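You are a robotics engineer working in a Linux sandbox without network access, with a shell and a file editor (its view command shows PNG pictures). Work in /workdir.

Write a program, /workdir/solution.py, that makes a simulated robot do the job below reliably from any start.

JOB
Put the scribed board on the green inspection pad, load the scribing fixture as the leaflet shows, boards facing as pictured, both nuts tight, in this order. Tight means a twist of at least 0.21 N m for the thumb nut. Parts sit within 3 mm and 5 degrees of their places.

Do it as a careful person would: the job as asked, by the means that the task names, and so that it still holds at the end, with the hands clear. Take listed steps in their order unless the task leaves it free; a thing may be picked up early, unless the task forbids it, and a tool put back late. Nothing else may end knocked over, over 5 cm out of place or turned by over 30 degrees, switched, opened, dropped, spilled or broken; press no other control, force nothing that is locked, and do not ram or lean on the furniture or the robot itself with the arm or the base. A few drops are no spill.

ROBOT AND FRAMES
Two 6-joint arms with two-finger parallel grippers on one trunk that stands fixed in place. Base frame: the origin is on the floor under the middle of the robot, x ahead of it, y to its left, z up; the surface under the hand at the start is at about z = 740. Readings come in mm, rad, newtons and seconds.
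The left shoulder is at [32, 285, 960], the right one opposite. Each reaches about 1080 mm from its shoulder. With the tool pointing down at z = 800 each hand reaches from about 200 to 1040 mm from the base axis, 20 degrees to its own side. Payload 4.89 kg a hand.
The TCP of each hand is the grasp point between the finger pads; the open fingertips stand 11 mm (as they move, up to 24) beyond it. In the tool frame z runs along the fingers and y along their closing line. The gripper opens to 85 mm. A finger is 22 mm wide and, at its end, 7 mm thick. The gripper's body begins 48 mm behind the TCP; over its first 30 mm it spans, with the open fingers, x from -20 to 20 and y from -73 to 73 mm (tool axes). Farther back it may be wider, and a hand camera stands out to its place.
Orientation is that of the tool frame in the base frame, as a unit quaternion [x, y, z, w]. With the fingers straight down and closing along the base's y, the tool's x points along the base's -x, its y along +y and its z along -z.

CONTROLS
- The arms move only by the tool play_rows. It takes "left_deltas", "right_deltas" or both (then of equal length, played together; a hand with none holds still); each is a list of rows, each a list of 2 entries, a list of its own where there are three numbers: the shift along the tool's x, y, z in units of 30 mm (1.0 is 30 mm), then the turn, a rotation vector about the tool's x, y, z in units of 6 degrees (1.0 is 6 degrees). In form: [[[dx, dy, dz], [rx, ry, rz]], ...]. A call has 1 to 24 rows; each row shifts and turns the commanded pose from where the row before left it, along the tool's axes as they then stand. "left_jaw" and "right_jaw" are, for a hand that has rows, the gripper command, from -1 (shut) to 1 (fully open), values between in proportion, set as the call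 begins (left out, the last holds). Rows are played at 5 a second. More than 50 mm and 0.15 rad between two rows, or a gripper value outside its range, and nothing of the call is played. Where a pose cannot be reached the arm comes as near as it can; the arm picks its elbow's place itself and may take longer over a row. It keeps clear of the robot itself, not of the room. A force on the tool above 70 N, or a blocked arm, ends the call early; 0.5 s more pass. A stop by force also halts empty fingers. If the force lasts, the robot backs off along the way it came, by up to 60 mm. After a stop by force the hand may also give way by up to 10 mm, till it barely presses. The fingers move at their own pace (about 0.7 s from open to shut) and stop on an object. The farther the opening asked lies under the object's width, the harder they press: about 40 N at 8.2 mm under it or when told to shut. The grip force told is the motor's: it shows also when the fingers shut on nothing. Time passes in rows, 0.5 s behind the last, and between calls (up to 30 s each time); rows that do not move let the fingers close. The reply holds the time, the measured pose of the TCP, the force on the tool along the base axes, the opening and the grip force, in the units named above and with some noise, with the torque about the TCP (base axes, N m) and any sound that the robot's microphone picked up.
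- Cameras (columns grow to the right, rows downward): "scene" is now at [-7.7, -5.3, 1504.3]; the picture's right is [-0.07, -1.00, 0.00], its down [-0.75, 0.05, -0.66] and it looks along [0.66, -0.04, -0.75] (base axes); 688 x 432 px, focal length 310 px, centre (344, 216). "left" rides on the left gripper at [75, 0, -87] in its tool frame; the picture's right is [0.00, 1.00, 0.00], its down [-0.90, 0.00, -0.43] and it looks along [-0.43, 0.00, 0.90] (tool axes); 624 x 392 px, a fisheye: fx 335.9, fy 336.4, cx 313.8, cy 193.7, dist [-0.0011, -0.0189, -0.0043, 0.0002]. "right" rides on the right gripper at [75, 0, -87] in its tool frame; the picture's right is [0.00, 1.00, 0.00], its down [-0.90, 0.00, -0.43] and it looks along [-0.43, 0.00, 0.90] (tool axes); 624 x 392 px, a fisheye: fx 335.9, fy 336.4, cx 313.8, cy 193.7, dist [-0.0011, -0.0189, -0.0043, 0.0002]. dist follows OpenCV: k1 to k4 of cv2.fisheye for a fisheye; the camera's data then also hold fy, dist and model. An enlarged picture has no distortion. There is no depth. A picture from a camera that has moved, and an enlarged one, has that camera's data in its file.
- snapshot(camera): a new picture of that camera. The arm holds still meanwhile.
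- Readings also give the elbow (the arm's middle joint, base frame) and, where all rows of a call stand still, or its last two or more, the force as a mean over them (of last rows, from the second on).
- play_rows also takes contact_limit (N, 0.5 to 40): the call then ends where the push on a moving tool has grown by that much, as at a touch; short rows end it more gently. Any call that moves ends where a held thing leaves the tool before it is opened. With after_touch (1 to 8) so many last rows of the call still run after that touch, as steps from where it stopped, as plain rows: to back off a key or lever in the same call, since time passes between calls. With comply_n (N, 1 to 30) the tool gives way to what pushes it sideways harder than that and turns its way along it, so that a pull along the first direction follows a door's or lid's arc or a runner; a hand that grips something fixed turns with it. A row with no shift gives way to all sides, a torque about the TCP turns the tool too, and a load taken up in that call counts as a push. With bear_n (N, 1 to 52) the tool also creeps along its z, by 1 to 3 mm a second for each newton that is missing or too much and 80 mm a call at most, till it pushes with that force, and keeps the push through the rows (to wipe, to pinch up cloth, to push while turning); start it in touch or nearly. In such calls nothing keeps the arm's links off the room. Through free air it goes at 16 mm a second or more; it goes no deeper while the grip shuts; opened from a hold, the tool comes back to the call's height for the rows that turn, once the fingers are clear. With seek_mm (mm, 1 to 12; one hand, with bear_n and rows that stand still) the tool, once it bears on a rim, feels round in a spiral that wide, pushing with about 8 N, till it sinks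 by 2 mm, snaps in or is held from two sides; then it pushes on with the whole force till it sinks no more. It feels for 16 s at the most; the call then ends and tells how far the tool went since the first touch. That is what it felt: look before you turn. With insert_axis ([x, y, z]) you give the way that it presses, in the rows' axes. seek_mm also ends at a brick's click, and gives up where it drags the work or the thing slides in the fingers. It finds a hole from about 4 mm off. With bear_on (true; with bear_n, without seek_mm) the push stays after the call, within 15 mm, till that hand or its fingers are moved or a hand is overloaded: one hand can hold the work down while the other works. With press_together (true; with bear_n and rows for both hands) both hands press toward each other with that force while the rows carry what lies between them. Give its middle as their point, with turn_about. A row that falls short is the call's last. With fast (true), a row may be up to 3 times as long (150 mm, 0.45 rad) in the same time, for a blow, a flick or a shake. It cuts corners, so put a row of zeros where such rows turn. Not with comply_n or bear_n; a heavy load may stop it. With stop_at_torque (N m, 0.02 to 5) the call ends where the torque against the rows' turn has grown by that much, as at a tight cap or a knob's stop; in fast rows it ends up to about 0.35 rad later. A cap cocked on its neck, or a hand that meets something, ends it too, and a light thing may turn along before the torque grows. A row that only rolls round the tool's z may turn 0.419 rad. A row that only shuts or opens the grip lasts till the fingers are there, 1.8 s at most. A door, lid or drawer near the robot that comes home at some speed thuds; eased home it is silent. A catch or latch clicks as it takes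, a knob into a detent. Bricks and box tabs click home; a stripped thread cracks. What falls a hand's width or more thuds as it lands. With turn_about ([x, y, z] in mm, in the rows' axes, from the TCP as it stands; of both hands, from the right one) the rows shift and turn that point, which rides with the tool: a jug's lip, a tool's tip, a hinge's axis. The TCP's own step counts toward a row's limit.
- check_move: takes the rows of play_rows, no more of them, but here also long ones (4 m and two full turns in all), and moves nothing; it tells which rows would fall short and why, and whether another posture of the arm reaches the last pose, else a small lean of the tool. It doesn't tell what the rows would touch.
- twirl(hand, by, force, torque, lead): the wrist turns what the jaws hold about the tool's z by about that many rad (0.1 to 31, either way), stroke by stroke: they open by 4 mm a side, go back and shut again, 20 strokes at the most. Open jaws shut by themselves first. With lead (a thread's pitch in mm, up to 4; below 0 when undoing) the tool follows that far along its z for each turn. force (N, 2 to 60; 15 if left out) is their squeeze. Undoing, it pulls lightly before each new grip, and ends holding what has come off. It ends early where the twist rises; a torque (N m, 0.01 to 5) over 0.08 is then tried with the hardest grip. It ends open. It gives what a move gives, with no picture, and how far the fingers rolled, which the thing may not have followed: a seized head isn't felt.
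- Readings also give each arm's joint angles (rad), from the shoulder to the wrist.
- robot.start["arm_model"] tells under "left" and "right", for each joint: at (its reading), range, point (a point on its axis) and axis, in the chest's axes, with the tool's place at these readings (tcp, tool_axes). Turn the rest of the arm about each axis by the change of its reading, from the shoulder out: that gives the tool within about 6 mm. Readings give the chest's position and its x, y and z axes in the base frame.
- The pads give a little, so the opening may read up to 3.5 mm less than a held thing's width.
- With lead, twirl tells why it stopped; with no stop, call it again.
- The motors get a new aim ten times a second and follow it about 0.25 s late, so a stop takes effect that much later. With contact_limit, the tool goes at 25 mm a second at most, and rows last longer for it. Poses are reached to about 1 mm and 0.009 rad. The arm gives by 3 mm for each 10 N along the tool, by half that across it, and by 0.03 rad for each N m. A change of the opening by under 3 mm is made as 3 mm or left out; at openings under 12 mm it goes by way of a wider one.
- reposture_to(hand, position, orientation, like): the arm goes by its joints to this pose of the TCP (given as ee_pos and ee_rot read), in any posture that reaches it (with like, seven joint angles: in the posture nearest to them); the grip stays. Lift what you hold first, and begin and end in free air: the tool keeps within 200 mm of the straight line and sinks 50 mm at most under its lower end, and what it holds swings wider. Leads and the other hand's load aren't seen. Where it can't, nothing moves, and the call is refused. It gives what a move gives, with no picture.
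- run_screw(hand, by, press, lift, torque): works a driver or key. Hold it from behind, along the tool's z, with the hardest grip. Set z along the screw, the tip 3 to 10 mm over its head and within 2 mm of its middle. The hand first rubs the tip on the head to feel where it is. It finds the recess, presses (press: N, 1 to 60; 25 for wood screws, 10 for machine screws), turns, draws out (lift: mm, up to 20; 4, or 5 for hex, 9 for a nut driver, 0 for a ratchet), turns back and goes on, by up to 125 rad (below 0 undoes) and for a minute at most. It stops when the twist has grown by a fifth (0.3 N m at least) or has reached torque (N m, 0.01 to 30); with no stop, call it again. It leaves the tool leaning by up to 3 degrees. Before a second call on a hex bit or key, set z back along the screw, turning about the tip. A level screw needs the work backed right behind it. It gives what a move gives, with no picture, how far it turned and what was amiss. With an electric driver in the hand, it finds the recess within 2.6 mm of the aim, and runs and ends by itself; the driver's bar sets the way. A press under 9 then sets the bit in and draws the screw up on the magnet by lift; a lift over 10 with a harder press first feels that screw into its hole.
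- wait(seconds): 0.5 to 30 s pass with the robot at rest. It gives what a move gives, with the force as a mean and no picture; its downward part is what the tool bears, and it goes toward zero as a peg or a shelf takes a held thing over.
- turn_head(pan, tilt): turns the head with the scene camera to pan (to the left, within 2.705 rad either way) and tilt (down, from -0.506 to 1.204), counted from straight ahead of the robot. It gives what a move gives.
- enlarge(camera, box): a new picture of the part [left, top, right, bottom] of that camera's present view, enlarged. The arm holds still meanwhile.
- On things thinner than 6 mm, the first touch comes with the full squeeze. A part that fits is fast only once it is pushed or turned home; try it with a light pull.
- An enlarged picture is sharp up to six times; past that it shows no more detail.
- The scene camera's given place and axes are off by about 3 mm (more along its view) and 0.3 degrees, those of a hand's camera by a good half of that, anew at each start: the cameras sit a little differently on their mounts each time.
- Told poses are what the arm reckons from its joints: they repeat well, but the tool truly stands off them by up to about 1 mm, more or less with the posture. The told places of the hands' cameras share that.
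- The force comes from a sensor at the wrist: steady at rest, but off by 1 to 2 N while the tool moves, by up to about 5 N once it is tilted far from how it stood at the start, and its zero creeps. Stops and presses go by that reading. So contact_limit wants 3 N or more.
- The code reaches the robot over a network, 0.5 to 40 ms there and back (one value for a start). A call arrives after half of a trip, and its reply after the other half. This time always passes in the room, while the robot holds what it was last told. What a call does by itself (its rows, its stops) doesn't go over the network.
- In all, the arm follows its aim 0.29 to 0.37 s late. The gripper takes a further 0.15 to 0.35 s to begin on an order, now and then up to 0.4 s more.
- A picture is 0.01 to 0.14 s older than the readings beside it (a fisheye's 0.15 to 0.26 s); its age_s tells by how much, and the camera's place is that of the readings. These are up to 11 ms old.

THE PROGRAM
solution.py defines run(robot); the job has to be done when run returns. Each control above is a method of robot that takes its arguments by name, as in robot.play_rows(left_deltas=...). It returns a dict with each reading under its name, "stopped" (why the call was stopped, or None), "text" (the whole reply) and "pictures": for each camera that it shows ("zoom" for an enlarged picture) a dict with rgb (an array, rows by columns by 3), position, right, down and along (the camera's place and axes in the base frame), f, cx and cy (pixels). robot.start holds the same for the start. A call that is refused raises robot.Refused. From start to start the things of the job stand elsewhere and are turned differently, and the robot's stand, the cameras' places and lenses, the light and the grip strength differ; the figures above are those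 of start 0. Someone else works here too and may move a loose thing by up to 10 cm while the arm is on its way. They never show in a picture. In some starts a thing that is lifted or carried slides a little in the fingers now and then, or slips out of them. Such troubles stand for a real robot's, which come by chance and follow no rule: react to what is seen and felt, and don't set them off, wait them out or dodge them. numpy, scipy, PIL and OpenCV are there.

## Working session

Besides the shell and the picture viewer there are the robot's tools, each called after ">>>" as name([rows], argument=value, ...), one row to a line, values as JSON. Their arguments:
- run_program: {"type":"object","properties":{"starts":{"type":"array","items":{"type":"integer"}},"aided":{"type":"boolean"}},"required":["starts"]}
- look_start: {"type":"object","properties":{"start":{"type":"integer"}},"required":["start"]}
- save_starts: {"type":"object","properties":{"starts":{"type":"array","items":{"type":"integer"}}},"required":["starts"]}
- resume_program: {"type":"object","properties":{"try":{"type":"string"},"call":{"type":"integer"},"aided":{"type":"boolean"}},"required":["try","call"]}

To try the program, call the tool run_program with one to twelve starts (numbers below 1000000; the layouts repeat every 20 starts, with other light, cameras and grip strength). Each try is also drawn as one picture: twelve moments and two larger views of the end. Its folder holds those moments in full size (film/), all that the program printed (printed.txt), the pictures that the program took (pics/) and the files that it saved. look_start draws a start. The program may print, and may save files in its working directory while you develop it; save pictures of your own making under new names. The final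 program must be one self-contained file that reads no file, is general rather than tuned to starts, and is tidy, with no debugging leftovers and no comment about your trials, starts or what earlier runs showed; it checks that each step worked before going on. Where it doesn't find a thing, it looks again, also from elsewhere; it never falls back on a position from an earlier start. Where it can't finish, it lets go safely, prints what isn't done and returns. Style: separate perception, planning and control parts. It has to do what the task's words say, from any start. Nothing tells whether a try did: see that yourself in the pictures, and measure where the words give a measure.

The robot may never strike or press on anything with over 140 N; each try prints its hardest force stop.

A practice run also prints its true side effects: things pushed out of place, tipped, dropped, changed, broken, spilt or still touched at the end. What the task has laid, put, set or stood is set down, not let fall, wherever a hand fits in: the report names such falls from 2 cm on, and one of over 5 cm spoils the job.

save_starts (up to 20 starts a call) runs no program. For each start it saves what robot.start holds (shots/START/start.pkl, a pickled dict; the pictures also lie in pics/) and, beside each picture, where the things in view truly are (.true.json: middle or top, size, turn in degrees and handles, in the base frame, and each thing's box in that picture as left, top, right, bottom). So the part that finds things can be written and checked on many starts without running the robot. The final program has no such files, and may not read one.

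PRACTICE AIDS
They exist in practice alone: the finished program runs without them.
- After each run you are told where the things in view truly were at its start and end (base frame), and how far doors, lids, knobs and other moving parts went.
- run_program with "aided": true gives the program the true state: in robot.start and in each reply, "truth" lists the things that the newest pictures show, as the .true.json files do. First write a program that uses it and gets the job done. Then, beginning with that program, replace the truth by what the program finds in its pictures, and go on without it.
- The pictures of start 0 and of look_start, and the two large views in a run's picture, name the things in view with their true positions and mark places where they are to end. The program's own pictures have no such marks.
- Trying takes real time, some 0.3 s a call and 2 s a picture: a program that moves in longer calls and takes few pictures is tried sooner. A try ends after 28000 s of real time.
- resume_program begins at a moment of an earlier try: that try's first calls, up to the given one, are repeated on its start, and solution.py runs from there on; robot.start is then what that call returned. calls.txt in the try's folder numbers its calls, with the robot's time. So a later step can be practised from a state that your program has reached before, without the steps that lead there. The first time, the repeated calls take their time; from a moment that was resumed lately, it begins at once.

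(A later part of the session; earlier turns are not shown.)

```bash
cd /workdir && cat runs/041_start18/printed.txt; sed -n '/DROPPED.*/,$p' runs/041_start18/log.txt | cut -c1-330 | grep -v checkpoint | grep -v "recognise nut\|recognise holder\|recognise mask\|measure board None" | grep -n "" | sed -n '20,150p' | grep -v "measure board.*open 3[78]\|open 48"
```

```text
#160 Trying again: forced drop of copper board
#181 Trying again: the copper board is not between the fingers
#233 Trying again: the copper board is not between the fingers
#257 Trying again: forced drop of copper board
#279 Trying again: the copper board is not between the fingers
#303 Trying again: the copper board is not between the fingers
#324 Trying again: the copper board is not between the fingers
#346 Trying again: the copper board is not between the fingers
#369 Trying again: the copper board is not between the fingers
#392 Trying again: the copper board is not between the fingers
#392 Stopped: the copper board is not between the fingers. Not done: six boards in the nests; two pins in the bushes; the mask on the pins; both nuts tight; a last look at the scribed board.
20:#227 332s measure board [704.31 267.39 760.83|-0.1 -0.1 67.3] rel [-0.02 0.11 0.33|-0.1 -0.1 0.0] [1.0] tool [7.23 -0.07 -36.02|-0.2 -25.3 -0.1] open 50.1
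21:#230 336s feel False [-0.53  0.25  0.49] [1.1 2.2 2. ]
22:#231 338s feel True [-0.43  0.65  2.49] [1.1 3.  3.1]
23:#233 341s PRINT Trying again: the copper board is not between the fingers
24:#245 357s recognise board [771. 375.] 120.0 ['[770.49 374.95 759.61|-0.1 0.0 -19.1] 1.00', '[696.49 277.36 756.34|-20.3 0.2 68.9] 1.00', '[742.87 301.02 757.89|-25.9 -0.1 158.9] 0.96', '[730.23 255.29 771.50|0.8 28.6 158.1] 0.39', '[734.56 321.78 746.89|-13.4 -46.7 124.6] 0.18', '[723.28 315.29 775.95|12.0 45.5 -56.9] 0.17'] cpu
25:#245 357s grasp copper board [770.49 374.95 759.61|0.0 0.0 -19.1] -> [770.49 374.95 773.77|0.0 0.0 -19.1] dz 14.15 [38.0, 50.0, 0.0] ov -0.0 cpu 0.08
26:#249 371s measure board [770.62 375.03 759.19|-0.1 -0.1 -19.1] rel [0.10 0.12 -0.42|-0.1 -0.1 -0.0] [1.0] tool [-0.06 0.50 -34.91|0.1 -0.2 -0.2] open 50.4
27:#251 375s feel False [ 0.48 -0.13 -0.04] [-0.6  0.2  0.3]
29:#257 385s DROPPED [751.04 43.73 800.38|-0.1 0.1 -0.2]
30:#257 385s PRINT Trying again: forced drop of copper board
31:#269 397s recognise board [751.  44.] 120.0 ['[755.31 87.30 753.87|0.4 -0.5 -1.3] 1.00', '[751.03 -20.60 763.81|-0.7 -0.3 -0.2] 1.00', '[750.24 -72.80 763.78|-0.6 -0.8 0.2] 0.60'] cpu 2.77
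32:#269 397s grasp copper board [755.31 87.30 756.06|0.0 0.0 -1.3] -> [745.71 87.51 779.84|-0.0 25.0 178.7] dz 23.78 [38.0, 44.0, 1.0] ov 4.5 cpu 0.96
33:#274 411s measure board [754.53 87.28 755.28|0.1 0.1 -1.2] rel [-0.79 -0.03 -0.79|0.1 0.1 0.1] [1.0] tool [8.21 -0.27 -38.56|-0.1 25.1 179.7] open 44.5
34:#276 414s feel False [-0.13 -0.58  0.75] [-0.4  0.5 -1.7]
35:#277 416s feel True [-0.33 -0.58  5.65] [-0.5  0.7 -1.3]
36:#279 418s PRINT Trying again: the copper board is not between the fingers
37:#292 437s recognise board [755.  87.] 120.0 ['[755.02 87.20 754.66|0.1 0.1 -1.2] 1.00', '[750.90 -20.65 764.32|-0.6 0.3 -0.3] 1.00'] cpu 0.39
38:#292 437s grasp copper board [755.02 87.20 756.06|0.0 0.0 -1.2] -> [754.63 87.21 779.84|-0.0 25.0 -1.2] dz 23.78 [38.0, 44.0, 1.0] ov 5.23 cpu 1.04
39:#296 443s measure board [755.25 86.91 755.80|-0.2 -0.1 -1.2] rel [0.24 -0.28 -0.26|-0.2 -0.1 0.1] [1.0] tool [16.75 -0.70 -33.68|-0.2 -25.1 0.3] open 43.9
40:#300 448s feel False [-0.36 -0.42  0.42] [0.  0.7 2. ]
41:#301 450s feel True [-0.26 -0.32  5.32] [0.  0.8 2.5]
42:#303 452s PRINT Trying again: the copper board is not between the fingers
43:#315 466s recognise board [755.  87.] 120.0 ['[754.99 87.27 754.47|-0.1 -0.4 -1.2] 1.00', '[750.66 -20.37 764.64|-0.3 -0.1 -0.2] 1.00'] cpu 0.42
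44:#315 466s grasp copper board [754.99 87.27 756.06|0.0 0.0 -1.2] -> [745.39 87.48 779.84|0.0 -25.0 -1.2] dz 23.78 [38.0, 44.0, 1.0] ov 4.51 cpu 1.31
45:#319 472s measure board [754.56 87.77 755.39|0.1 -0.1 -1.3] rel [-0.44 0.49 -0.67|0.1 -0.1 -0.0] [0.82, 0.82] tool [-7.55 -0.16 -38.16|-0.0 24.7 -0.3] open 44.5
46:#321 475s feel False [-0.46  0.01  0.03] [-0.6  0.6 -1.9]
47:#322 477s feel True [-0.36  0.21  5.53] [-0.5  0.5 -1.5]
48:#324 479s PRINT Trying again: the copper board is not between the fingers
49:#336 492s recognise board [755.  87.] 120.0 ['[751.50 -21.03 762.67|-0.8 -0.6 -0.1] 1.00', '[755.61 87.72 753.33|0.1 -0.8 -1.3] 1.00'] cpu 0.41
50:#336 492s grasp copper board [755.61 87.72 756.06|0.0 0.0 -1.3] -> [755.21 87.73 779.84|-0.0 25.0 -1.3] dz 23.78 [38.0, 44.0, 1.0] ov 4.52 cpu 1.12
51:#340 498s measure board [755.17 87.58 755.62|-0.2 -0.1 -1.2] rel [-0.44 -0.15 -0.44|-0.2 -0.1 0.1] [1.0] tool [16.23 -0.47 -34.45|-0.2 -25.1 0.2] open 43.9
52:#343 502s feel False [-0.17 -0.09 -0.2 ] [0.2 0.6 2.3]
53:#344 504s feel True [-0.47 -0.09  5.4 ] [-0.2  0.6  2.7]
54:#346 506s PRINT Trying again: the copper board is not between the fingers
55:#358 519s recognise board [756.  88.] 120.0 ['[755.11 87.19 755.15|-0.2 -0.1 -1.1] 1.00', '[750.64 -20.07 765.41|-0.1 0.1 -0.2] 1.00'] cpu 0.36
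56:#358 519s grasp copper board [755.11 87.19 755.15|0.0 0.0 -1.1] -> [740.51 87.48 778.92|-0.0 25.0 178.9] dz 23.78 [38.0, 44.0, 1.0] ov 5.42 cpu 1.13
57:#363 531s measure board [754.93 87.47 755.33|0.1 0.1 -1.2] rel [-0.18 0.28 0.19|0.1 0.1 -0.0] [1.0] tool [1.98 -0.77 -39.63|0.2 25.1 179.6] open 43.9
58:#366 535s feel False [-0.43  0.24  0.39] [-0.6  0.5 -1.6]
59:#367 537s feel True [-0.43  0.24  5.39] [-0.4  0.5 -1.1]
60:#369 539s PRINT Trying again: the copper board is not between the fingers
61:#382 557s recognise board [755.  87.] 120.0 ['[750.33 -20.23 765.48|-0.1 0.2 -0.3] 1.00', '[755.31 88.00 754.89|-0.2 -0.3 -2.2] 1.00'] cpu 0.37
62:#382 557s grasp copper board [755.31 88.00 756.06|0.0 0.0 -2.2] -> [764.91 87.62 779.84|-0.0 25.0 -2.2] dz 23.78 [38.0, 44.0, 1.0] ov 4.52 cpu 1.17
63:#386 564s measure board [755.63 88.13 755.97|-0.1 -0.1 -2.1] rel [0.32 0.14 -0.09|-0.1 -0.1 0.1] [1.0] tool [7.03 0.04 -37.97|-0.5 -24.9 0.2] open 43.9
64:#389 568s feel False [ 0.17  0.43 -0.25] [0.4 0.8 2. ]
65:#390 570s feel True [0.17 0.63 4.95] [0.2 1.  2.5]
66:#392 572s PRINT Trying again: the copper board is not between the fingers
67:#392 572s PRINT Stopped: the copper board is not between the fingers. Not done: six boards in the nests; two pins in the bushes; the mask on the pins; both nuts tight; a last look at the scribed board.
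```

```bash
cd /workdir && ls runs/041_start18/d29*; sed -n '/DROPPED.*/,$p' runs/041_start18/log.txt | cut -c1-330 | grep -v checkpoint | head -24; cat src/10_geometry.py
```

```text
runs/041_start18/d292_r0_board.jpg
runs/041_start18/d292_r0_board.pkl
runs/041_start18/d292_r1_board.jpg
runs/041_start18/d292_r1_board.pkl
runs/041_start18/d296_m_board.jpg
runs/041_start18/d296_m_board.pkl
#160 223s DROPPED [721.92 227.95 806.44|-0.4 -0.3 94.7]
#160 223s PRINT Trying again: forced drop of copper board
#166 232s measure board None rel None [0.0, 0.0] tool None open 52.0
#172 238s recognise board [722. 228.] 120.0 ['[653.34 282.32 757.84|-0.7 -0.3 154.9] 1.00', '[716.19 274.78 759.25|-0.7 -0.2 112.5] 1.00', '[744.96 314.91 757.16|-0.7 0.2 155.8] 1.00', '[779.90 352.07 756.84|-0.8 13.5 -108.0] 0.42', '[744.98 239.42 751.93|-33.8 37.9 -52.7] 0.34'] cpu 5.12
#172 238s grasp copper board [716.19 274.78 759.25|0.0 0.0 112.5] -> [716.19 274.78 777.90|0.0 0.0 112.5] dz 18.65 [38.0, 50.0, 1.0] ov -0.0 cpu 0.17
#176 250s measure board [715.55 274.58 760.88|-0.1 -0.2 112.5] rel [0.06 0.67 1.63|-0.1 -0.2 -0.0] [1.0] tool [0.48 0.11 -33.12|-0.4 -0.3 0.0] open 50.1
#178 253s feel False [-0.55 -0.38 -0.07] [-0.5  0.2  0.5]
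#179 255s feel True [-1.15 -0.38  1.23] [-0.7  0.3  1.2]
#181 258s PRINT Trying again: the copper board is not between the fingers
#189 271s measure board None rel None [0.0, 0.11] tool None open 85.2
#193 275s recognise board [653. 282.] 120.0 ['[657.05 281.63 759.72|0.2 -0.3 156.2] 1.00', '[703.95 267.20 761.39|0.1 0.5 67.0] 1.00', '[743.37 301.23 757.66|-25.8 -0.1 158.9] 1.00', '[770.84 374.72 759.58|-0.2 0.1 -19.1] 0.67', '[742.13 249.34 755.53|0.0 -14.5 156.9] 0.41'] cpu 4.61
#193 275s grasp copper board [657.05 281.63 759.72|0.0 0.0 156.2] -> [657.05 281.63 773.87|0.0 0.0 156.2] dz 14.15 [38.0, 50.0, 0.0] ov -0.0 cpu 0.11
#197 288s measure board [657.36 281.63 759.55|-0.1 -0.2 156.2] rel [-0.28 -0.12 -0.17|-0.1 -0.2 -0.0] [1.0] tool [-0.40 0.17 -33.65|0.1 -0.1 -0.1] open 50.4
#199 292s feel False [ 0.04 -0.03 -0.9 ] [0.  0.1 0.8]
#203 296s measure board [657.18 281.62 777.55|-0.7 -0.3 156.0] rel [-0.24 0.01 0.30|-0.7 -0.3 -0.2] [1.0] tool [-0.21 0.05 -13.05|-0.5 -0.3 -0.3] open 37.6
#206 302s measure board [751.09 -19.53 777.53|-0.1 -0.2 0.3] rel [-0.25 0.18 -2.72|0.1 -0.2 0.2] [1.0] tool [-0.45 0.21 -15.77|-0.4 -0.4 -0.2] open 38.0
#211 310s feel False [0.21 0.22 1.5 ] [-0.3  0.3  2.9]
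#213 311s measure board [750.95 -20.02 765.42|-0.1 -0.2 -0.2] rel [0.06 -0.09 -0.12|0.0 0.0 -0.1] [1.0] tool [-0.39 0.12 -15.89|-0.3 -0.4 -0.2] open 38.0
#217 315s measure board [750.86 -20.00 765.64|-0.1 -0.1 -0.2] rel [0.25 0.13 0.10|-0.0 -0.2 -0.1] [1.0] tool [0.03 -0.63 -44.56|-0.7 -0.5 -0.2] open 48.8
#223 322s recognise board [704. 267.] 120.0 ['[771.32 375.33 758.57|0.2 -0.1 -19.1] 1.00', '[704.42 267.37 760.50|-0.2 -0.0 67.2] 1.00', '[743.75 301.53 757.06|-25.7 0.2 158.8] 1.00', '[742.23 249.39 754.81|2.0 -15.4 156.3] 0.43'] cpu 3.24
#223 322s grasp copper board [704.42 267.37 760.50|0.0 0.0 67.2] -> [708.14 276.22 782.68|0.0 25.0 67.2] dz 22.18 [38.0, 50.0, 1.0] ov -0.0 cpu 0.47
#227 332s measure board [704.31 267.39 760.83|-0.1 -0.1 67.3] rel [-0.02 0.11 0.33|-0.1 -0.1 0.0] [1.0] tool [7.23 -0.07 -36.02|-0.2 -25.3 -0.1] open 50.1
#230 336s feel False [-0.53  0.25  0.49] [1.1 2.2 2. ]
#231 338s feel True [-0.43  0.65  2.49] [1.1 3.  3.1]
"""Unload the scribed board and load the scribing fixture as its leaflet shows.

Order of work: scribed board to the green pad, six copper boards into the nests
(large copper field toward the fence), two locating pins into the bushes, the
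window mask over pins and studs, two thumb nuts screwed tight.

Lengths are in mm and angles in rad. A pose is a 4 x 4 matrix. The frame of a
part lies in the middle of its top face, with z up.
"""
from collections import namedtuple
from functools import lru_cache
from itertools import product

import cv2
import numpy as np
from scipy.optimize import least_squares
from scipy.spatial.transform import Rotation

# =============================================================================
# Geometry: poses and the dimensions of the things
# =============================================================================

# The table's height, and the field in which things are sought.
TABLE_Z, FIELD_X, FIELD_Y = 740.0, (330.0, 1020.0), (-590.0, 590.0)

# In the tool frame: the gripper's body and the hand's camera, as low and high corners.
BODY_BOXES = [((-20, -73, -78), (20, 73, -48)), ((-42, -73, -160), (42, 73, -78))]
CAMERA_BOX = ((20, -30, -130), (100, 30, -70))
FINGER_HALF_WIDTH = 11.0
# Balls that enclose fingers, body and camera, and the wrist's housings.
HAND_BALLS = ((0, 0, 15), (0, 55, -50), (0, -55, -50), (75, 0, -85), (0, 0, -140), (0, 0, -240))
HAND_RADII, WRIST_RADIUS = (35, 25, 25, 32, 60, 65), 65
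POINT_DOWN = np.diag([-1.0, 1.0, -1.0, 1.0])

# The fixture's frame lies level with the nests' tops, x toward the fence.
NEST_HEIGHT = 24.0
BASE_HALF, BASE_TOP = (80.0, 138.0), -10.0
NESTS = [(x, y) for x in (36.0, -36.0) for y in (-64.0, 0.0, 64.0)]
NEST_HALF = (23.0, 11.0)
NEST_DOTS = np.array([(x + d, y, 0.0) for x, y in NESTS for d in (-14, 0, 14)])
GUIDE_PINS = [(x + i * a, y + j * b) for x, y in NESTS for a, b in ((29, 13), (21, 21))
              for i in (-1, 1) for j in (-1, 1)]
GUIDE_TOP = 4.0
BUSHES, BUSH_RADIUS, BUSH_TOP = [(-52.0, 113.0), (52.0, -113.0)], 9.0, 2.0
STUDS, STUD_TOP, SPACER_RADIUS, SPACER_TOP = [(0.0, 113.0), (0.0, -113.0)], 22.0, 8.0, 5.0
FENCE_X, FENCE_TOP = (80.0, 92.0), 26.0

# From the fixture: the table's edges, and the walls behind and to the left of it.
TABLE_X, TABLE_Y, WALL_X, WALL_Y = (-465.0, 330.0), (-575.0, 610.0), 335.0, 615.0

# The leaflet leans back somewhere behind this line of the fixture's frame.
LEAFLET_FOOT, LEAFLET_SLOPE, LEAFLET_SPAN, LEAFLET_HEIGHT = 108.0, 0.5, (-225.0, 340.0), 270.0

BOARD_HALF, BOARD_THICKNESS = (27.0, 19.0), 1.6
BOARD_COPPER = [(13.0, 0.0, 11.0, 16.0)] + [(-14.0, y, 10.0, 3.5) for y in (-12.5, 0, 12.5)]
SCRIBED_COPPER = [(x, y, 6.0, 6.5) for x in (-18, 0, 18) for y in (-9.5, 9.5)]
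FEED_HEIGHT, PAD_HEIGHT, PAD_HALF = 18.0, 2.0, (45.0, 75.0)

PIN_RADIUS, PIN_LENGTH, PIN_CHAMFER = 5.0, 44.0, 1.5
HOLDER_HALF, HOLDER_HEIGHT, HOLDER_FLOOR, HOLDER_HOLES = (95.0, 22.5), 16.0, 4.0, (27.0, 72.0)

MASK_HALF, MASK_HEIGHT, MASK_SEAT = (70.0, 130.0), 6.3, 8.3
MASK_WINDOWS = [(x, y, 17.0, 15.0) for x, y in NESTS]
MASK_HOLES = [(x, y, 5.5) for x, y in BUSHES] + [(x, y, 4.25) for x, y in STUDS]
HANDLE_HALF, HANDLE_HEIGHT = (6.0, 32.0), 23.7

NUT_RADIUS, NUT_HEIGHT, NUT_RIM, NUT_BORE = 13.8, 14.6, 10.0, 3.25
BOSS_RADIUS, THREAD_PITCH = 7.0, 1.0


def pose(position=(0.0, 0.0, 0.0), yaw=0.0, turn=None):
    """Pose at a position, turned about z or by a rotation vector."""
    matrix = np.eye(4)
    matrix[:3, :3] = Rotation.from_rotvec([0, 0, yaw] if turn is None else turn).as_matrix()
    matrix[:3, 3] = position
    return matrix


def inverse(frame):
    return np.linalg.inv(frame)


def apply(frame, points):
    return np.asarray(points, float) @ frame[:3, :3].T + frame[:3, 3]


def shifted(frame, shift):
    """The pose moved along the base axes."""
    return pose(shift) @ frame


def raised(frame, height):
    return shifted(frame, (0, 0, height))


def turn_between(first, second):
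    """Rotation vector, in base axes, from the first pose to the second."""
    return Rotation.from_matrix(second[:3, :3] @ first[:3, :3].T).as_rotvec()


def yaw_of(frame):
    """Turn about the vertical that is left when the tilt is taken out."""
    return float(np.arctan2(frame[1, 0] - frame[0, 1], frame[0, 0] + frame[1, 1]))


def tilt_of(frame):
    return float(np.arccos(np.clip(frame[2, 2], -1, 1)))


def levelled(frame):
    return pose(frame[:3, 3], yaw_of(frame))


def righted(pin):
    """The same pin with its upper end as its top, and its y level."""
    if pin[2, 2] < 0:
        pin = pin @ pose((0, 0, -PIN_LENGTH), turn=(np.pi, 0, 0))
    return pin @ pose(yaw=np.arctan2(-pin[2, 1], -pin[2, 0]))


def distance(first, second):
    """Level distance between two poses."""
    return float(np.linalg.norm(first[:2, 3] - second[:2, 3]))


def wrap(angle):
    return (angle + np.pi) % (2 * np.pi) - np.pi


def corners(half_x, half_y, heights=(0.0,)):
    return np.array([(i * half_x, j * half_y, z) for i in (-1, 1) for j in (-1, 1) for z in heights])


def tip_reach(opening):
    """How far the fingertips stand beyond the TCP; they swing on 57 mm links."""
    return np.sqrt(57.15 ** 2 - (opening / 2 - 6.0) ** 2) - 33.0


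def finger_boxes(opening):
    """Boxes in the tool frame that enclose the fingers, from their tips back."""
    tip, inner = tip_reach(opening), opening / 2
    boxes = []
    for half_width, thickness, start, end in ((11, 7.5, tip - 6, tip), (11, 11, tip - 12, tip - 5),
                                              (11, 14, tip - 40, tip - 11), (20, 34, -48, tip - 38)):
        boxes.append(((-half_width, inner, start), (half_width, inner + thickness, end)))
        boxes.append(((-half_width, -inner - thickness, start), (half_width, -inner, end)))
    return boxes
```

View /workdir/runs/041_start18/d292_r0_board.jpg

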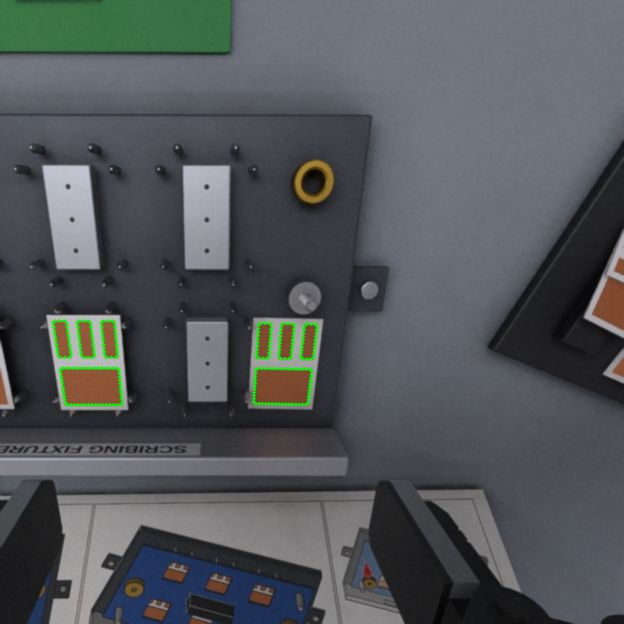

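```bash
cd /workdir && for d in runs/*/; do if [ -f $d/printed.txt ] && grep -q "Trying again" $d/printed.txt && ! grep -q "forced" $d/printed.txt; then echo "$d: $(grep -h 'Trying again\|Stopped' $d/printed.txt | cut -c1-110 | tr '\n' ';' | cut -c1-330)"; fi; done | tail -50
```

```text
runs/011_start1/: #194 Trying again: the left hand did not arrive: stopped in row 23 (left hand): the held thing left the tool; ;#210 Trying again: the copper board is not between the fingers;#225 Trying again: the copper board is not between the fingers;#239 Trying again: the copper board is not between the fingers;#253 Trying again: the copper 
runs/011_start2/: #53 Trying again: the thumb nut is no longer where it was;#127 Trying again: the left hand did not arrive: stopped in row 16 (left hand): the held thing left the tool; ;#144 Trying again: the copper board is not between the fingers;#159 Trying again: the copper board is not between the fingers;#174 Trying again: the copper board
runs/012_start2/: #197 Trying again: the left hand did not arrive: stopped in row 19 (left hand): the held thing left the tool; ;#347 Trying again: the left hand did not arrive: out of reach;#351 Trying again: the left hand did not arrive: out of reach;#355 Trying again: the left hand did not arrive: out of reach;#359 Trying again: the left hand 
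runs/012_start4/: #324 Trying again: the locating pin does not rest in its place;#352 Trying again: the right hand did not arrive: out of reach;#354 Trying again: the right hand did not arrive: out of reach;#401 Trying again: the right hand did not arrive: out of reach;#439 Trying again: the right hand did not arrive: out of reach;#477 Trying aga
runs/016_start16/: #457 Trying again: the thumb nut is no longer where it was;#474 Trying again: the thumb nut is no longer where it was;#491 Trying again: the thumb nut is no longer where it was;#507 Trying again: the thumb nut is no longer where it was;#524 Trying again: the thumb nut is no longer where it was;#541 Trying again: the thumb nut is
runs/016_start5/: #98 Trying again: the scribed board is no longer where it was;
runs/020_start24/: #173 Trying again: the copper board has to be gripped anew;
runs/020_start28/: #62 Trying again: the thumb nut is no longer where it was;
runs/020_start36/: #355 Trying again: the locating pin is not held as it should be;
runs/023_start7/: #524 Trying again: the right hand did not arrive: out of reach;#528 Trying again: the right hand did not arrive: out of reach;#532 Trying again: the right hand did not arrive: out of reach;#536 Trying again: the right hand did not arrive: out of reach;#540 Trying again: the right hand did not arrive: out of reach;#544 Trying aga
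runs/029_start20/: #369 Trying again: the window mask is no longer where it was;
runs/029_start29/: #118 Trying again: the left hand did not arrive: stopped in row 22 (left hand): the held thing left the tool; ;#295 Trying again: the copper board has to be gripped anew;#423 Trying again: the window mask is no longer where it was;
runs/029_start33/: #359 Trying again: the window mask is no longer where it was;
runs/032_start27/: #370 Trying again: the window mask is not between the fingers;
runs/032_start35/: #403 Trying again: the thumb nut is no longer where it was;
runs/036_start40/: Trying again: the right hand did not arrive: stopped in row 5 (right hand): the held thing left the tool; the ;
runs/036_start46/: Trying again: the left hand did not arrive: stopped in row 17 (left hand): the held thing left the tool; the c;Trying again: the right hand did not arrive: stopped in row 9 (right hand): the held thing left the tool; the ;
runs/036_start47/: Trying again: the right hand did not arrive: stopped in row 6 (right hand): the held thing left the tool; the ;
runs/036_start48/: Trying again: the thumb nut is no longer where it was;
runs/036_start50/: Trying again: the right hand did not arrive: out of reach;
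runs/037_start50/: #381 Trying again: the right hand did not arrive: stopped in row 4 (right hand): the held thing left the tool;;#407 Trying again: the right hand did not arrive: stopped in row 21 (right hand): the held thing left the tool;
runs/038_start53/: #303 Trying again: the locating pin is not held as it should be;
runs/038_start55/: #406 Trying again: the right hand did not arrive: stopped in row 4 (right hand): the held thing left the tool;;
runs/038_start58/: #384 Trying again: the right hand did not arrive: stopped in row 9 (right hand): the held thing left the tool;;
runs/039_start1/: #88 Trying again: the scribed board is not held as it should be;#147 Trying again: the copper board is not between the fingers;#170 Trying again: the copper board is not between the fingers;#193 Trying again: the copper board is not between the fingers;#214 Trying again: the copper board is not between the fingers;#263 Trying ag
runs/039_start12/: #85 Trying again: the scribed board is not between the fingers;#106 Trying again: the scribed board is not between the fingers;#128 Trying again: the scribed board is not between the fingers;#184 Trying again: the copper board is not between the fingers;#204 Trying again: the copper board is not between the fingers;#224 Trying a
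runs/039_start15/: #80 Trying again: the scribed board is not between the fingers;#101 Trying again: the scribed board is not between the fingers;#161 Trying again: the copper board is not between the fingers;#182 Trying again: the copper board is not between the fingers;#256 Trying again: the copper board is not between the fingers;#276 Trying ag
runs/039_start7/: #79 Trying again: the scribed board is not between the fingers;#100 Trying again: the scribed board is not between the fingers;#156 Trying again: the copper board is not between the fingers;#207 Trying again: the copper board is not between the fingers;#228 Trying again: the copper board is not between the fingers;#276 Trying ag
runs/040_start12/: #612 Trying again: the fingers do not get down to the copper board;#631 Trying again: the fingers do not get down to the copper board;#649 Trying again: the fingers do not get down to the copper board;#670 Trying again: the fingers do not get down to the copper board;#690 Trying again: the fingers do not get down to the copper b
```

```bash
cd /workdir && cat src/20_perception.py | sed -n 1,330p
```

```text
# =============================================================================
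# Perception: pictures in, poses out
# =============================================================================

TABLE_COLOUR = np.array([124.0, 129.0, 139.0])
HUES = {"copper": (5, 30, 0.38), "brass": (31, 66, 0.45), "green": (95, 165, 0.28),
        "blue": (200, 240, 0.36)}

Match = namedtuple("Match", "score pose")
Fit = namedtuple("Fit", "pose support visible")
Edges = namedtuple("Edges", "points along outward channel sign")


def camera_pose(picture):
    frame = pose(picture["position"])
    frame[:3, :3] = np.column_stack([picture["right"], picture["down"], picture["along"]])
    return frame


def to_pixels(lens, local):
    """Pixels of points given in a camera's frame, through its own lens."""
    x, y, z = np.moveaxis(local, -1, 0)
    if lens.get("model") == "fisheye":
        radius = np.maximum(np.hypot(x, y), 1e-9)
        angle = np.arctan2(radius, z)
        scale = angle * np.polyval([*lens["dist"][::-1], 1.0], angle ** 2) / radius
    else:
        scale = 1.0 / np.maximum(z, 1e-3)
    return np.stack([lens["cx"] + lens["f"] * x * scale,
                     lens["cy"] + lens.get("fy", lens["f"]) * y * scale], -1)


def sample(image, pixels, outside=None):
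    """Image values at the pixels; beyond the image, the given value or the nearest."""
    if not pixels.size:
        return np.zeros(pixels.shape[:-1])
    pixels = pixels.astype(np.float32)
    return cv2.remap(image, pixels[..., 0], pixels[..., 1], cv2.INTER_LINEAR, borderValue=outside or 0,
                     borderMode=cv2.BORDER_REPLICATE if outside is None else cv2.BORDER_CONSTANT)


def white_balance(picture):
    """Channel gains that give the table top its known colour."""
    grid = np.mgrid[330:760:6, -520:520:6]
    table = np.stack([grid[0], grid[1], np.full(grid[0].shape, TABLE_Z)], -1)
    pixels = to_pixels(picture, apply(inverse(camera_pose(picture)), table))
    colours = sample(picture["rgb"], pixels, 0).reshape(-1, 3).astype(float)
    colours = colours[(colours.min(1) > 55) & (colours.min(1) > 0.72 * colours.max(1))]
    return TABLE_COLOUR / np.median(colours, axis=0)


class View:
    """A white-balanced picture with the pose of its camera."""

    def __init__(self, picture, gains, mount=np.eye(4), tool=None, opening=None):
        self.lens = picture
        self.told = camera_pose(picture)
        self.pose = self.told @ mount
        self.tool, self.opening = tool, opening
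        self.rgb = cv2.GaussianBlur((picture["rgb"] * gains).astype(np.float32), (0, 0), 0.8)
        self._channels = {}

    @property
    def eye(self):
        return self.pose[:3, 3]

    def project(self, points):
        return to_pixels(self.lens, apply(inverse(self.pose), points))

    def scale(self, point):
        """Pixels per mm at a point."""
        return self.lens["f"] / max(apply(inverse(self.pose), point)[2], 1.0)

    def at_height(self, point, z):
        """The point of height z on the same line of sight."""
        ray = point - self.eye
        return self.eye + ray * (z - self.eye[2]) / ray[2]

    def sees(self, points):
        """Which points are in the picture and not behind the hand's own gripper."""
        pixels = self.project(points)
        height, width = self.rgb.shape[:2]
        seen = np.all((pixels > 4) & (pixels < (width - 5, height - 5)), axis=-1)
        if self.tool is not None:
            eye = apply(inverse(self.tool), self.eye)
            rays = apply(inverse(self.tool), points) - eye + 1e-9
            for low, high in np.array(BODY_BOXES + finger_boxes(self.opening)):
                first, second = (low - (1.5, 0.5, 1.5) - eye) / rays, (high + (1.5, 0.5, 1.5) - eye) / rays
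                enter = np.minimum(first, second).max(-1)
                seen &= ~((enter < np.maximum(first, second).min(-1)) & (enter < 1))
        return seen

    def channel(self, name):
        if name not in self._channels:
            self._channels[name] = self._make_channel(name).astype(np.float32)
        return self._channels[name]

    def _make_channel(self, name):
        red, green, blue = np.moveaxis(self.rgb, -1, 0)
        if name in HUES:
            low, high, least = HUES[name]
            hue, saturation, value = np.moveaxis(cv2.cvtColor(self.rgb, cv2.COLOR_RGB2HSV), -1, 0)
            return (hue > low) & (hue < high) & (saturation > least) & (value > 40)
        if name == "gleam":
            scale = self.scale(self.at_height(self.eye + self.pose[:3, 2], TABLE_Z))
            wide, narrow = (cv2.getStructuringElement(cv2.MORPH_ELLIPSE, (int(mm * scale) | 1,) * 2) for mm in (11, 6))
            return (np.minimum(cv2.morphologyEx(self.channel("grey"), cv2.MORPH_TOPHAT, wide) / 50, 1) *
                    (1 - cv2.dilate(self.channel("copper"), narrow)))
        return {"grey": lambda: (red + green + blue) / 3, "white": lambda: blue,
                "yellowness": lambda: (red + green) / 2 - blue, "blueness": lambda: blue - red,
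                "greenness": lambda: green - (red + blue) / 2,
                "dark": lambda: np.clip((120 - self.channel("grey")) / 40, 0, 1)}[name]()

    def gradient(self, name, blur):
        """A channel's smoothed gradient, evened out so that faint edges count nearly as strong ones do."""
        if (name, blur) not in self._channels:
            slopes = blur * np.dstack(np.gradient(cv2.GaussianBlur(self.channel(name), (0, 0), blur))[::-1])
            size = np.linalg.norm(slopes, axis=-1, keepdims=True)
            self._channels[name, blur] = (slopes / (size + (4 if name == "grey" else 12))).astype(np.float32)
        return self._channels[name, blur]

    def rectify(self, name, frame, half, step):
        """A channel on the x-y plane of a frame; rows run along x, columns along y."""
        counts = np.round(np.array(half) / step).astype(int)
        grid = np.mgrid[-counts[0]:counts[0] + 1, -counts[1]:counts[1] + 1] * step
        points = np.stack([grid[0], grid[1], np.zeros(grid[0].shape)], -1)
        image = self.channel(name)
        blur = 0.4 * step * self.scale(frame[:3, 3])
        if blur > 1:
            image = cv2.GaussianBlur(image, (0, 0), blur)
        outside = TABLE_COLOUR.mean() if name == "grey" else 0.0
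        return sample(image, self.project(apply(frame, points)), outside), points


# ---- Finding things: patterns matched in rectified pictures ------------------

Pattern = namedtuple("Pattern", "channel radius step yaws least regions")


def in_rectangles(x, y, rectangles, margin=0.0):
    return np.any([(abs(x - cx) < hx + margin) & (abs(y - cy) < hy + margin)
                   for cx, cy, hx, hy in rectangles], axis=0)


def board_regions(copper):
    def regions(x, y):
        field = in_rectangles(x, y, copper)
        return field, in_rectangles(x, y, [(0, 0, *BOARD_HALF)], 1.0) & ~field
    return regions


def slab_regions(half, margin, holes=()):
    def regions(x, y):
        solid = in_rectangles(x, y, [(0, 0, *half)])
        if holes:
            solid &= ~in_rectangles(x, y, holes)
        return solid, in_rectangles(x, y, [(0, 0, *half)], margin) & ~solid
    return regions


def fixture_regions(x, y):
    nests = in_rectangles(x, y, [(*nest, *NEST_HALF) for nest in NESTS])
    return in_rectangles(x, y, [(0, 0, *BASE_HALF)], -8.0) & ~nests, nests


def nut_regions(x, y):
    radius = np.hypot(x, y)
    return (radius > 5) & (radius < NUT_RADIUS), (radius > NUT_RADIUS + 6) & (radius < 24)


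def pin_regions(x, y):
    return (abs(x) < 19) & (abs(y) < 2.5), (abs(x) < 19) & (abs(y) > 4.5) & (abs(y) < 7)


def head_regions(x, y):
    radius = np.hypot(x, y)
    return radius < 3.2, (radius > 5.2) & (radius < 8)


def degrees(start, stop, step):
    return np.radians(np.arange(start, stop, step))


FIXTURE_PATTERN = Pattern("dark", 160, 2.0, degrees(-45, 46, 3), 0.6, fixture_regions)
PAD_PATTERN = Pattern("green", 105, 2.0, degrees(-90, 90, 5), 0.5, slab_regions(PAD_HALF, 10))
MASK_PATTERN = Pattern("blue", 165, 2.0, degrees(-90, 90, 2), 0.55,
                       slab_regions(MASK_HALF, 10, MASK_WINDOWS))
HOLDER_PATTERN = Pattern("grey", 115, 1.5, degrees(0, 180, 2), 42, slab_regions(HOLDER_HALF, 10))
BOARD_PATTERN = Pattern("copper", 35, 1.0, degrees(0, 360, 4), 0.5, board_regions(BOARD_COPPER))
SCRIBED_PATTERN = Pattern("copper", 35, 1.0, degrees(-90, 90, 4), 0.5, board_regions(SCRIBED_COPPER))
NUT_PATTERN = Pattern("brass", 25, 1.0, [0.0], 0.6, nut_regions)
PIN_PATTERN = Pattern("gleam", 21, 0.75, degrees(0, 180, 5), 0.5, pin_regions)
HEAD_PATTERN = Pattern("gleam", 8, 0.5, [0.0], 0.4, head_regions)


def match(view, pattern, centre, half, apart):
    """Places on a level plane where the pattern fits, best first.

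    The score is the channel's mean inside the pattern less its mean around it.
    """
    frame = pose(centre)
    image, points = view.rectify(pattern.channel, frame, np.add(half, (pattern.radius,) * 2),
                                 pattern.step)
    count = int(round(pattern.radius / pattern.step))
    u, v = np.mgrid[-count:count + 1, -count:count + 1] * pattern.step
    points = points[count:-count, count:-count]
    scores, yaws = np.full(points.shape[:2], -np.inf), np.zeros(points.shape[:2])
    for yaw in pattern.yaws:
        c, s = np.cos(yaw), np.sin(yaw)
        inside, around = pattern.regions(c * u + s * v, c * v - s * u)
        weights = (inside / inside.sum() - around / around.sum()).astype(np.float32)
        score = cv2.matchTemplate(image, weights, cv2.TM_CCORR)
        yaws[score > scores] = yaw
        scores = np.maximum(scores, score)
    found = []
    while scores.max() > pattern.least:
        best = np.unravel_index(scores.argmax(), scores.shape)
        near = np.linalg.norm(points - points[best], axis=-1)
        top = (near < 4 * pattern.step) & (scores > 0.98 * scores[best])
        found.append(Match(scores[best], pose(apply(frame, points[top].mean(0)), yaws[best])))
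        scores[near < apart] = -np.inf
    return found


def shown_on_leaflet(view, point, fixture):
    """Whether the line of sight to a point passes where the leaflet may stand."""
    eye, target = apply(inverse(fixture), [view.eye, point]) + (0, 0, NEST_HEIGHT)
    before, behind = (p[0] - LEAFLET_FOOT - LEAFLET_SLOPE * p[2] for p in (eye, target))
    if before >= 0 or behind <= 0:
        return False
    crossing = eye + (target - eye) * before / (before - behind)
    return LEAFLET_SPAN[0] < crossing[1] < LEAFLET_SPAN[1] and crossing[2] < LEAFLET_HEIGHT


# ---- Measuring things: outlines fitted to the edges in pictures --------------

def line_edges(start, end, outward, channel, sign, spacing):
    """Edge points on a line; with sign 1 the channel falls outward, with 0 either way."""
    start, end = np.array(start, float), np.array(end, float)
    length = np.linalg.norm(end - start)
    shares = np.linspace(1.2 / length, 1 - 1.2 / length, max(2, int(length / spacing)))[:, None]
    ones = np.ones_like(shares)
    return Edges(start + shares * (end - start), ones * (end - start) / length,
                 ones * np.array(outward, float), channel, sign)


def rectangle_edges(rectangle, channel, sign, spacing):
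    x, y, hx, hy = rectangle
    return ([line_edges((x + i * hx, y - hy, 0), (x + i * hx, y + hy, 0), (i, 0, 0), channel, sign, spacing)
             for i in (-1, 1)] +
            [line_edges((x - hx, y + j * hy, 0), (x + hx, y + j * hy, 0), (0, j, 0), channel, sign, spacing)
             for j in (-1, 1)])


def arc_edges(centre, radius, channel, sign, count, middle=0.0, half_span=np.pi):
    angles = middle + half_span * (2 * (np.arange(count) + 0.5) / count - 1)
    outward = np.stack([np.cos(angles), np.sin(angles), np.zeros(count)], -1)
    return Edges(np.add(centre, radius * outward), np.cross((0, 0, 1.0), outward), outward, channel, sign)


def cylinder_edges(eye, radius, top, bottom, channel, sign, spacing):
    """Outline of a cylinder about z as seen from an eye: upper end, lower end and sides."""
    facing = np.arctan2(eye[1], eye[0])
    grazing = np.arccos(min(radius / max(np.hypot(eye[0], eye[1]), 1e-6), 1.0))
    edges = []
    for end, way in ((top, 1), (bottom, -1)):
        in_sight = way * (eye[2] - end) > 0
        middle, half_span = (facing + np.pi, np.pi - grazing) if in_sight else (facing, grazing)
        count = int(2 * half_span * radius / spacing) * int(in_sight or grazing > 1.0)
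        arc = arc_edges((0, 0, end), radius, channel, sign, count, middle, half_span)
        edges.append(arc._replace(outward=arc.outward + (0, 0, way)))
    for angle in (facing - grazing, facing + grazing) * int(grazing > 1.0):
        side = np.array([np.cos(angle), np.sin(angle), 0.0])
        edges.append(line_edges(radius * side + (0, 0, top), radius * side + (0, 0, bottom),
                                side, channel, sign, spacing))
    return edges


def only(edges, keep):
    return edges._replace(points=edges.points[keep], along=edges.along[keep], outward=edges.outward[keep])


def board_outline(copper):
    edges = [e for field in copper for e in rectangle_edges(field, "white", -1, 2.0)]
    return lambda eye: edges


def holder_outline(eye):
    return rectangle_edges((0, 0, *HOLDER_HALF), "grey", 1, 3.0)


def pad_outline(eye):
    return rectangle_edges((0, 0, *PAD_HALF), "greenness", 1, 3.0)


def mask_outline(eye):
    """Edges of the mask's top face that hide what lies below them, as seen from the eye."""
    edges = rectangle_edges((0, 0, *MASK_HALF), "blueness", 1, 4.0)
    edges += [e for window in MASK_WINDOWS for e in rectangle_edges(window, "blueness", -1, 3.0)]
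    edges += [arc_edges((x, y, 0), radius, "blueness", -1, 16) for x, y, radius in MASK_HOLES]
    clean = []
    for e in edges:
        rays = eye - e.points
        behind_handle = e.points + rays * (HANDLE_HEIGHT / rays[:, 2:])
        hidden = np.any([in_rectangles(*(e.points + share * (behind_handle - e.points))[:, :2].T,
                                       [(0, 0, *HANDLE_HALF)], 1.5) for share in np.linspace(0, 1, 6)], axis=0)
        clean.append(only(e, (e.sign * np.sum(rays * e.outward, -1) < 0) & ~hidden))
    return clean


def clear_of(edges, eye, radius, top, bottom):
    """The edge points whose line of sight misses a cylinder about z."""
    kept = []
    for e in edges:
        rays = (eye - e.points) / np.linalg.norm(eye - e.points, axis=1, keepdims=True)
        x, y, z = (e.points + np.arange(-28.0, 28.0, 1.0)[:, None, None] * rays).T
        kept.append(only(e, ~np.any((np.hypot(x, y) < radius) & (z < top) & (z > bottom), axis=1)))
    return kept


def nut_outline(eye):
    """The knurled rim and the boss under it, with the bore of the end that faces the eye."""
    rim, boss = (NUT_RADIUS, -0.4, -NUT_RIM), (BOSS_RADIUS, -NUT_RIM, -NUT_HEIGHT)
    edges = (clear_of(cylinder_edges(eye, *rim, "yellowness", 1, 1.2), eye, *boss) +
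             clear_of(cylinder_edges(eye, *boss, "yellowness", 1, 1.2), eye, *rim))
    aside = np.hypot(*eye[:2])
    if abs(eye[2]) > 0.4 * aside:
        edges.append(arc_edges((0, 0, -NUT_HEIGHT * (eye[2] < 0)), NUT_BORE, "yellowness", -1, 30))
    return edges
```

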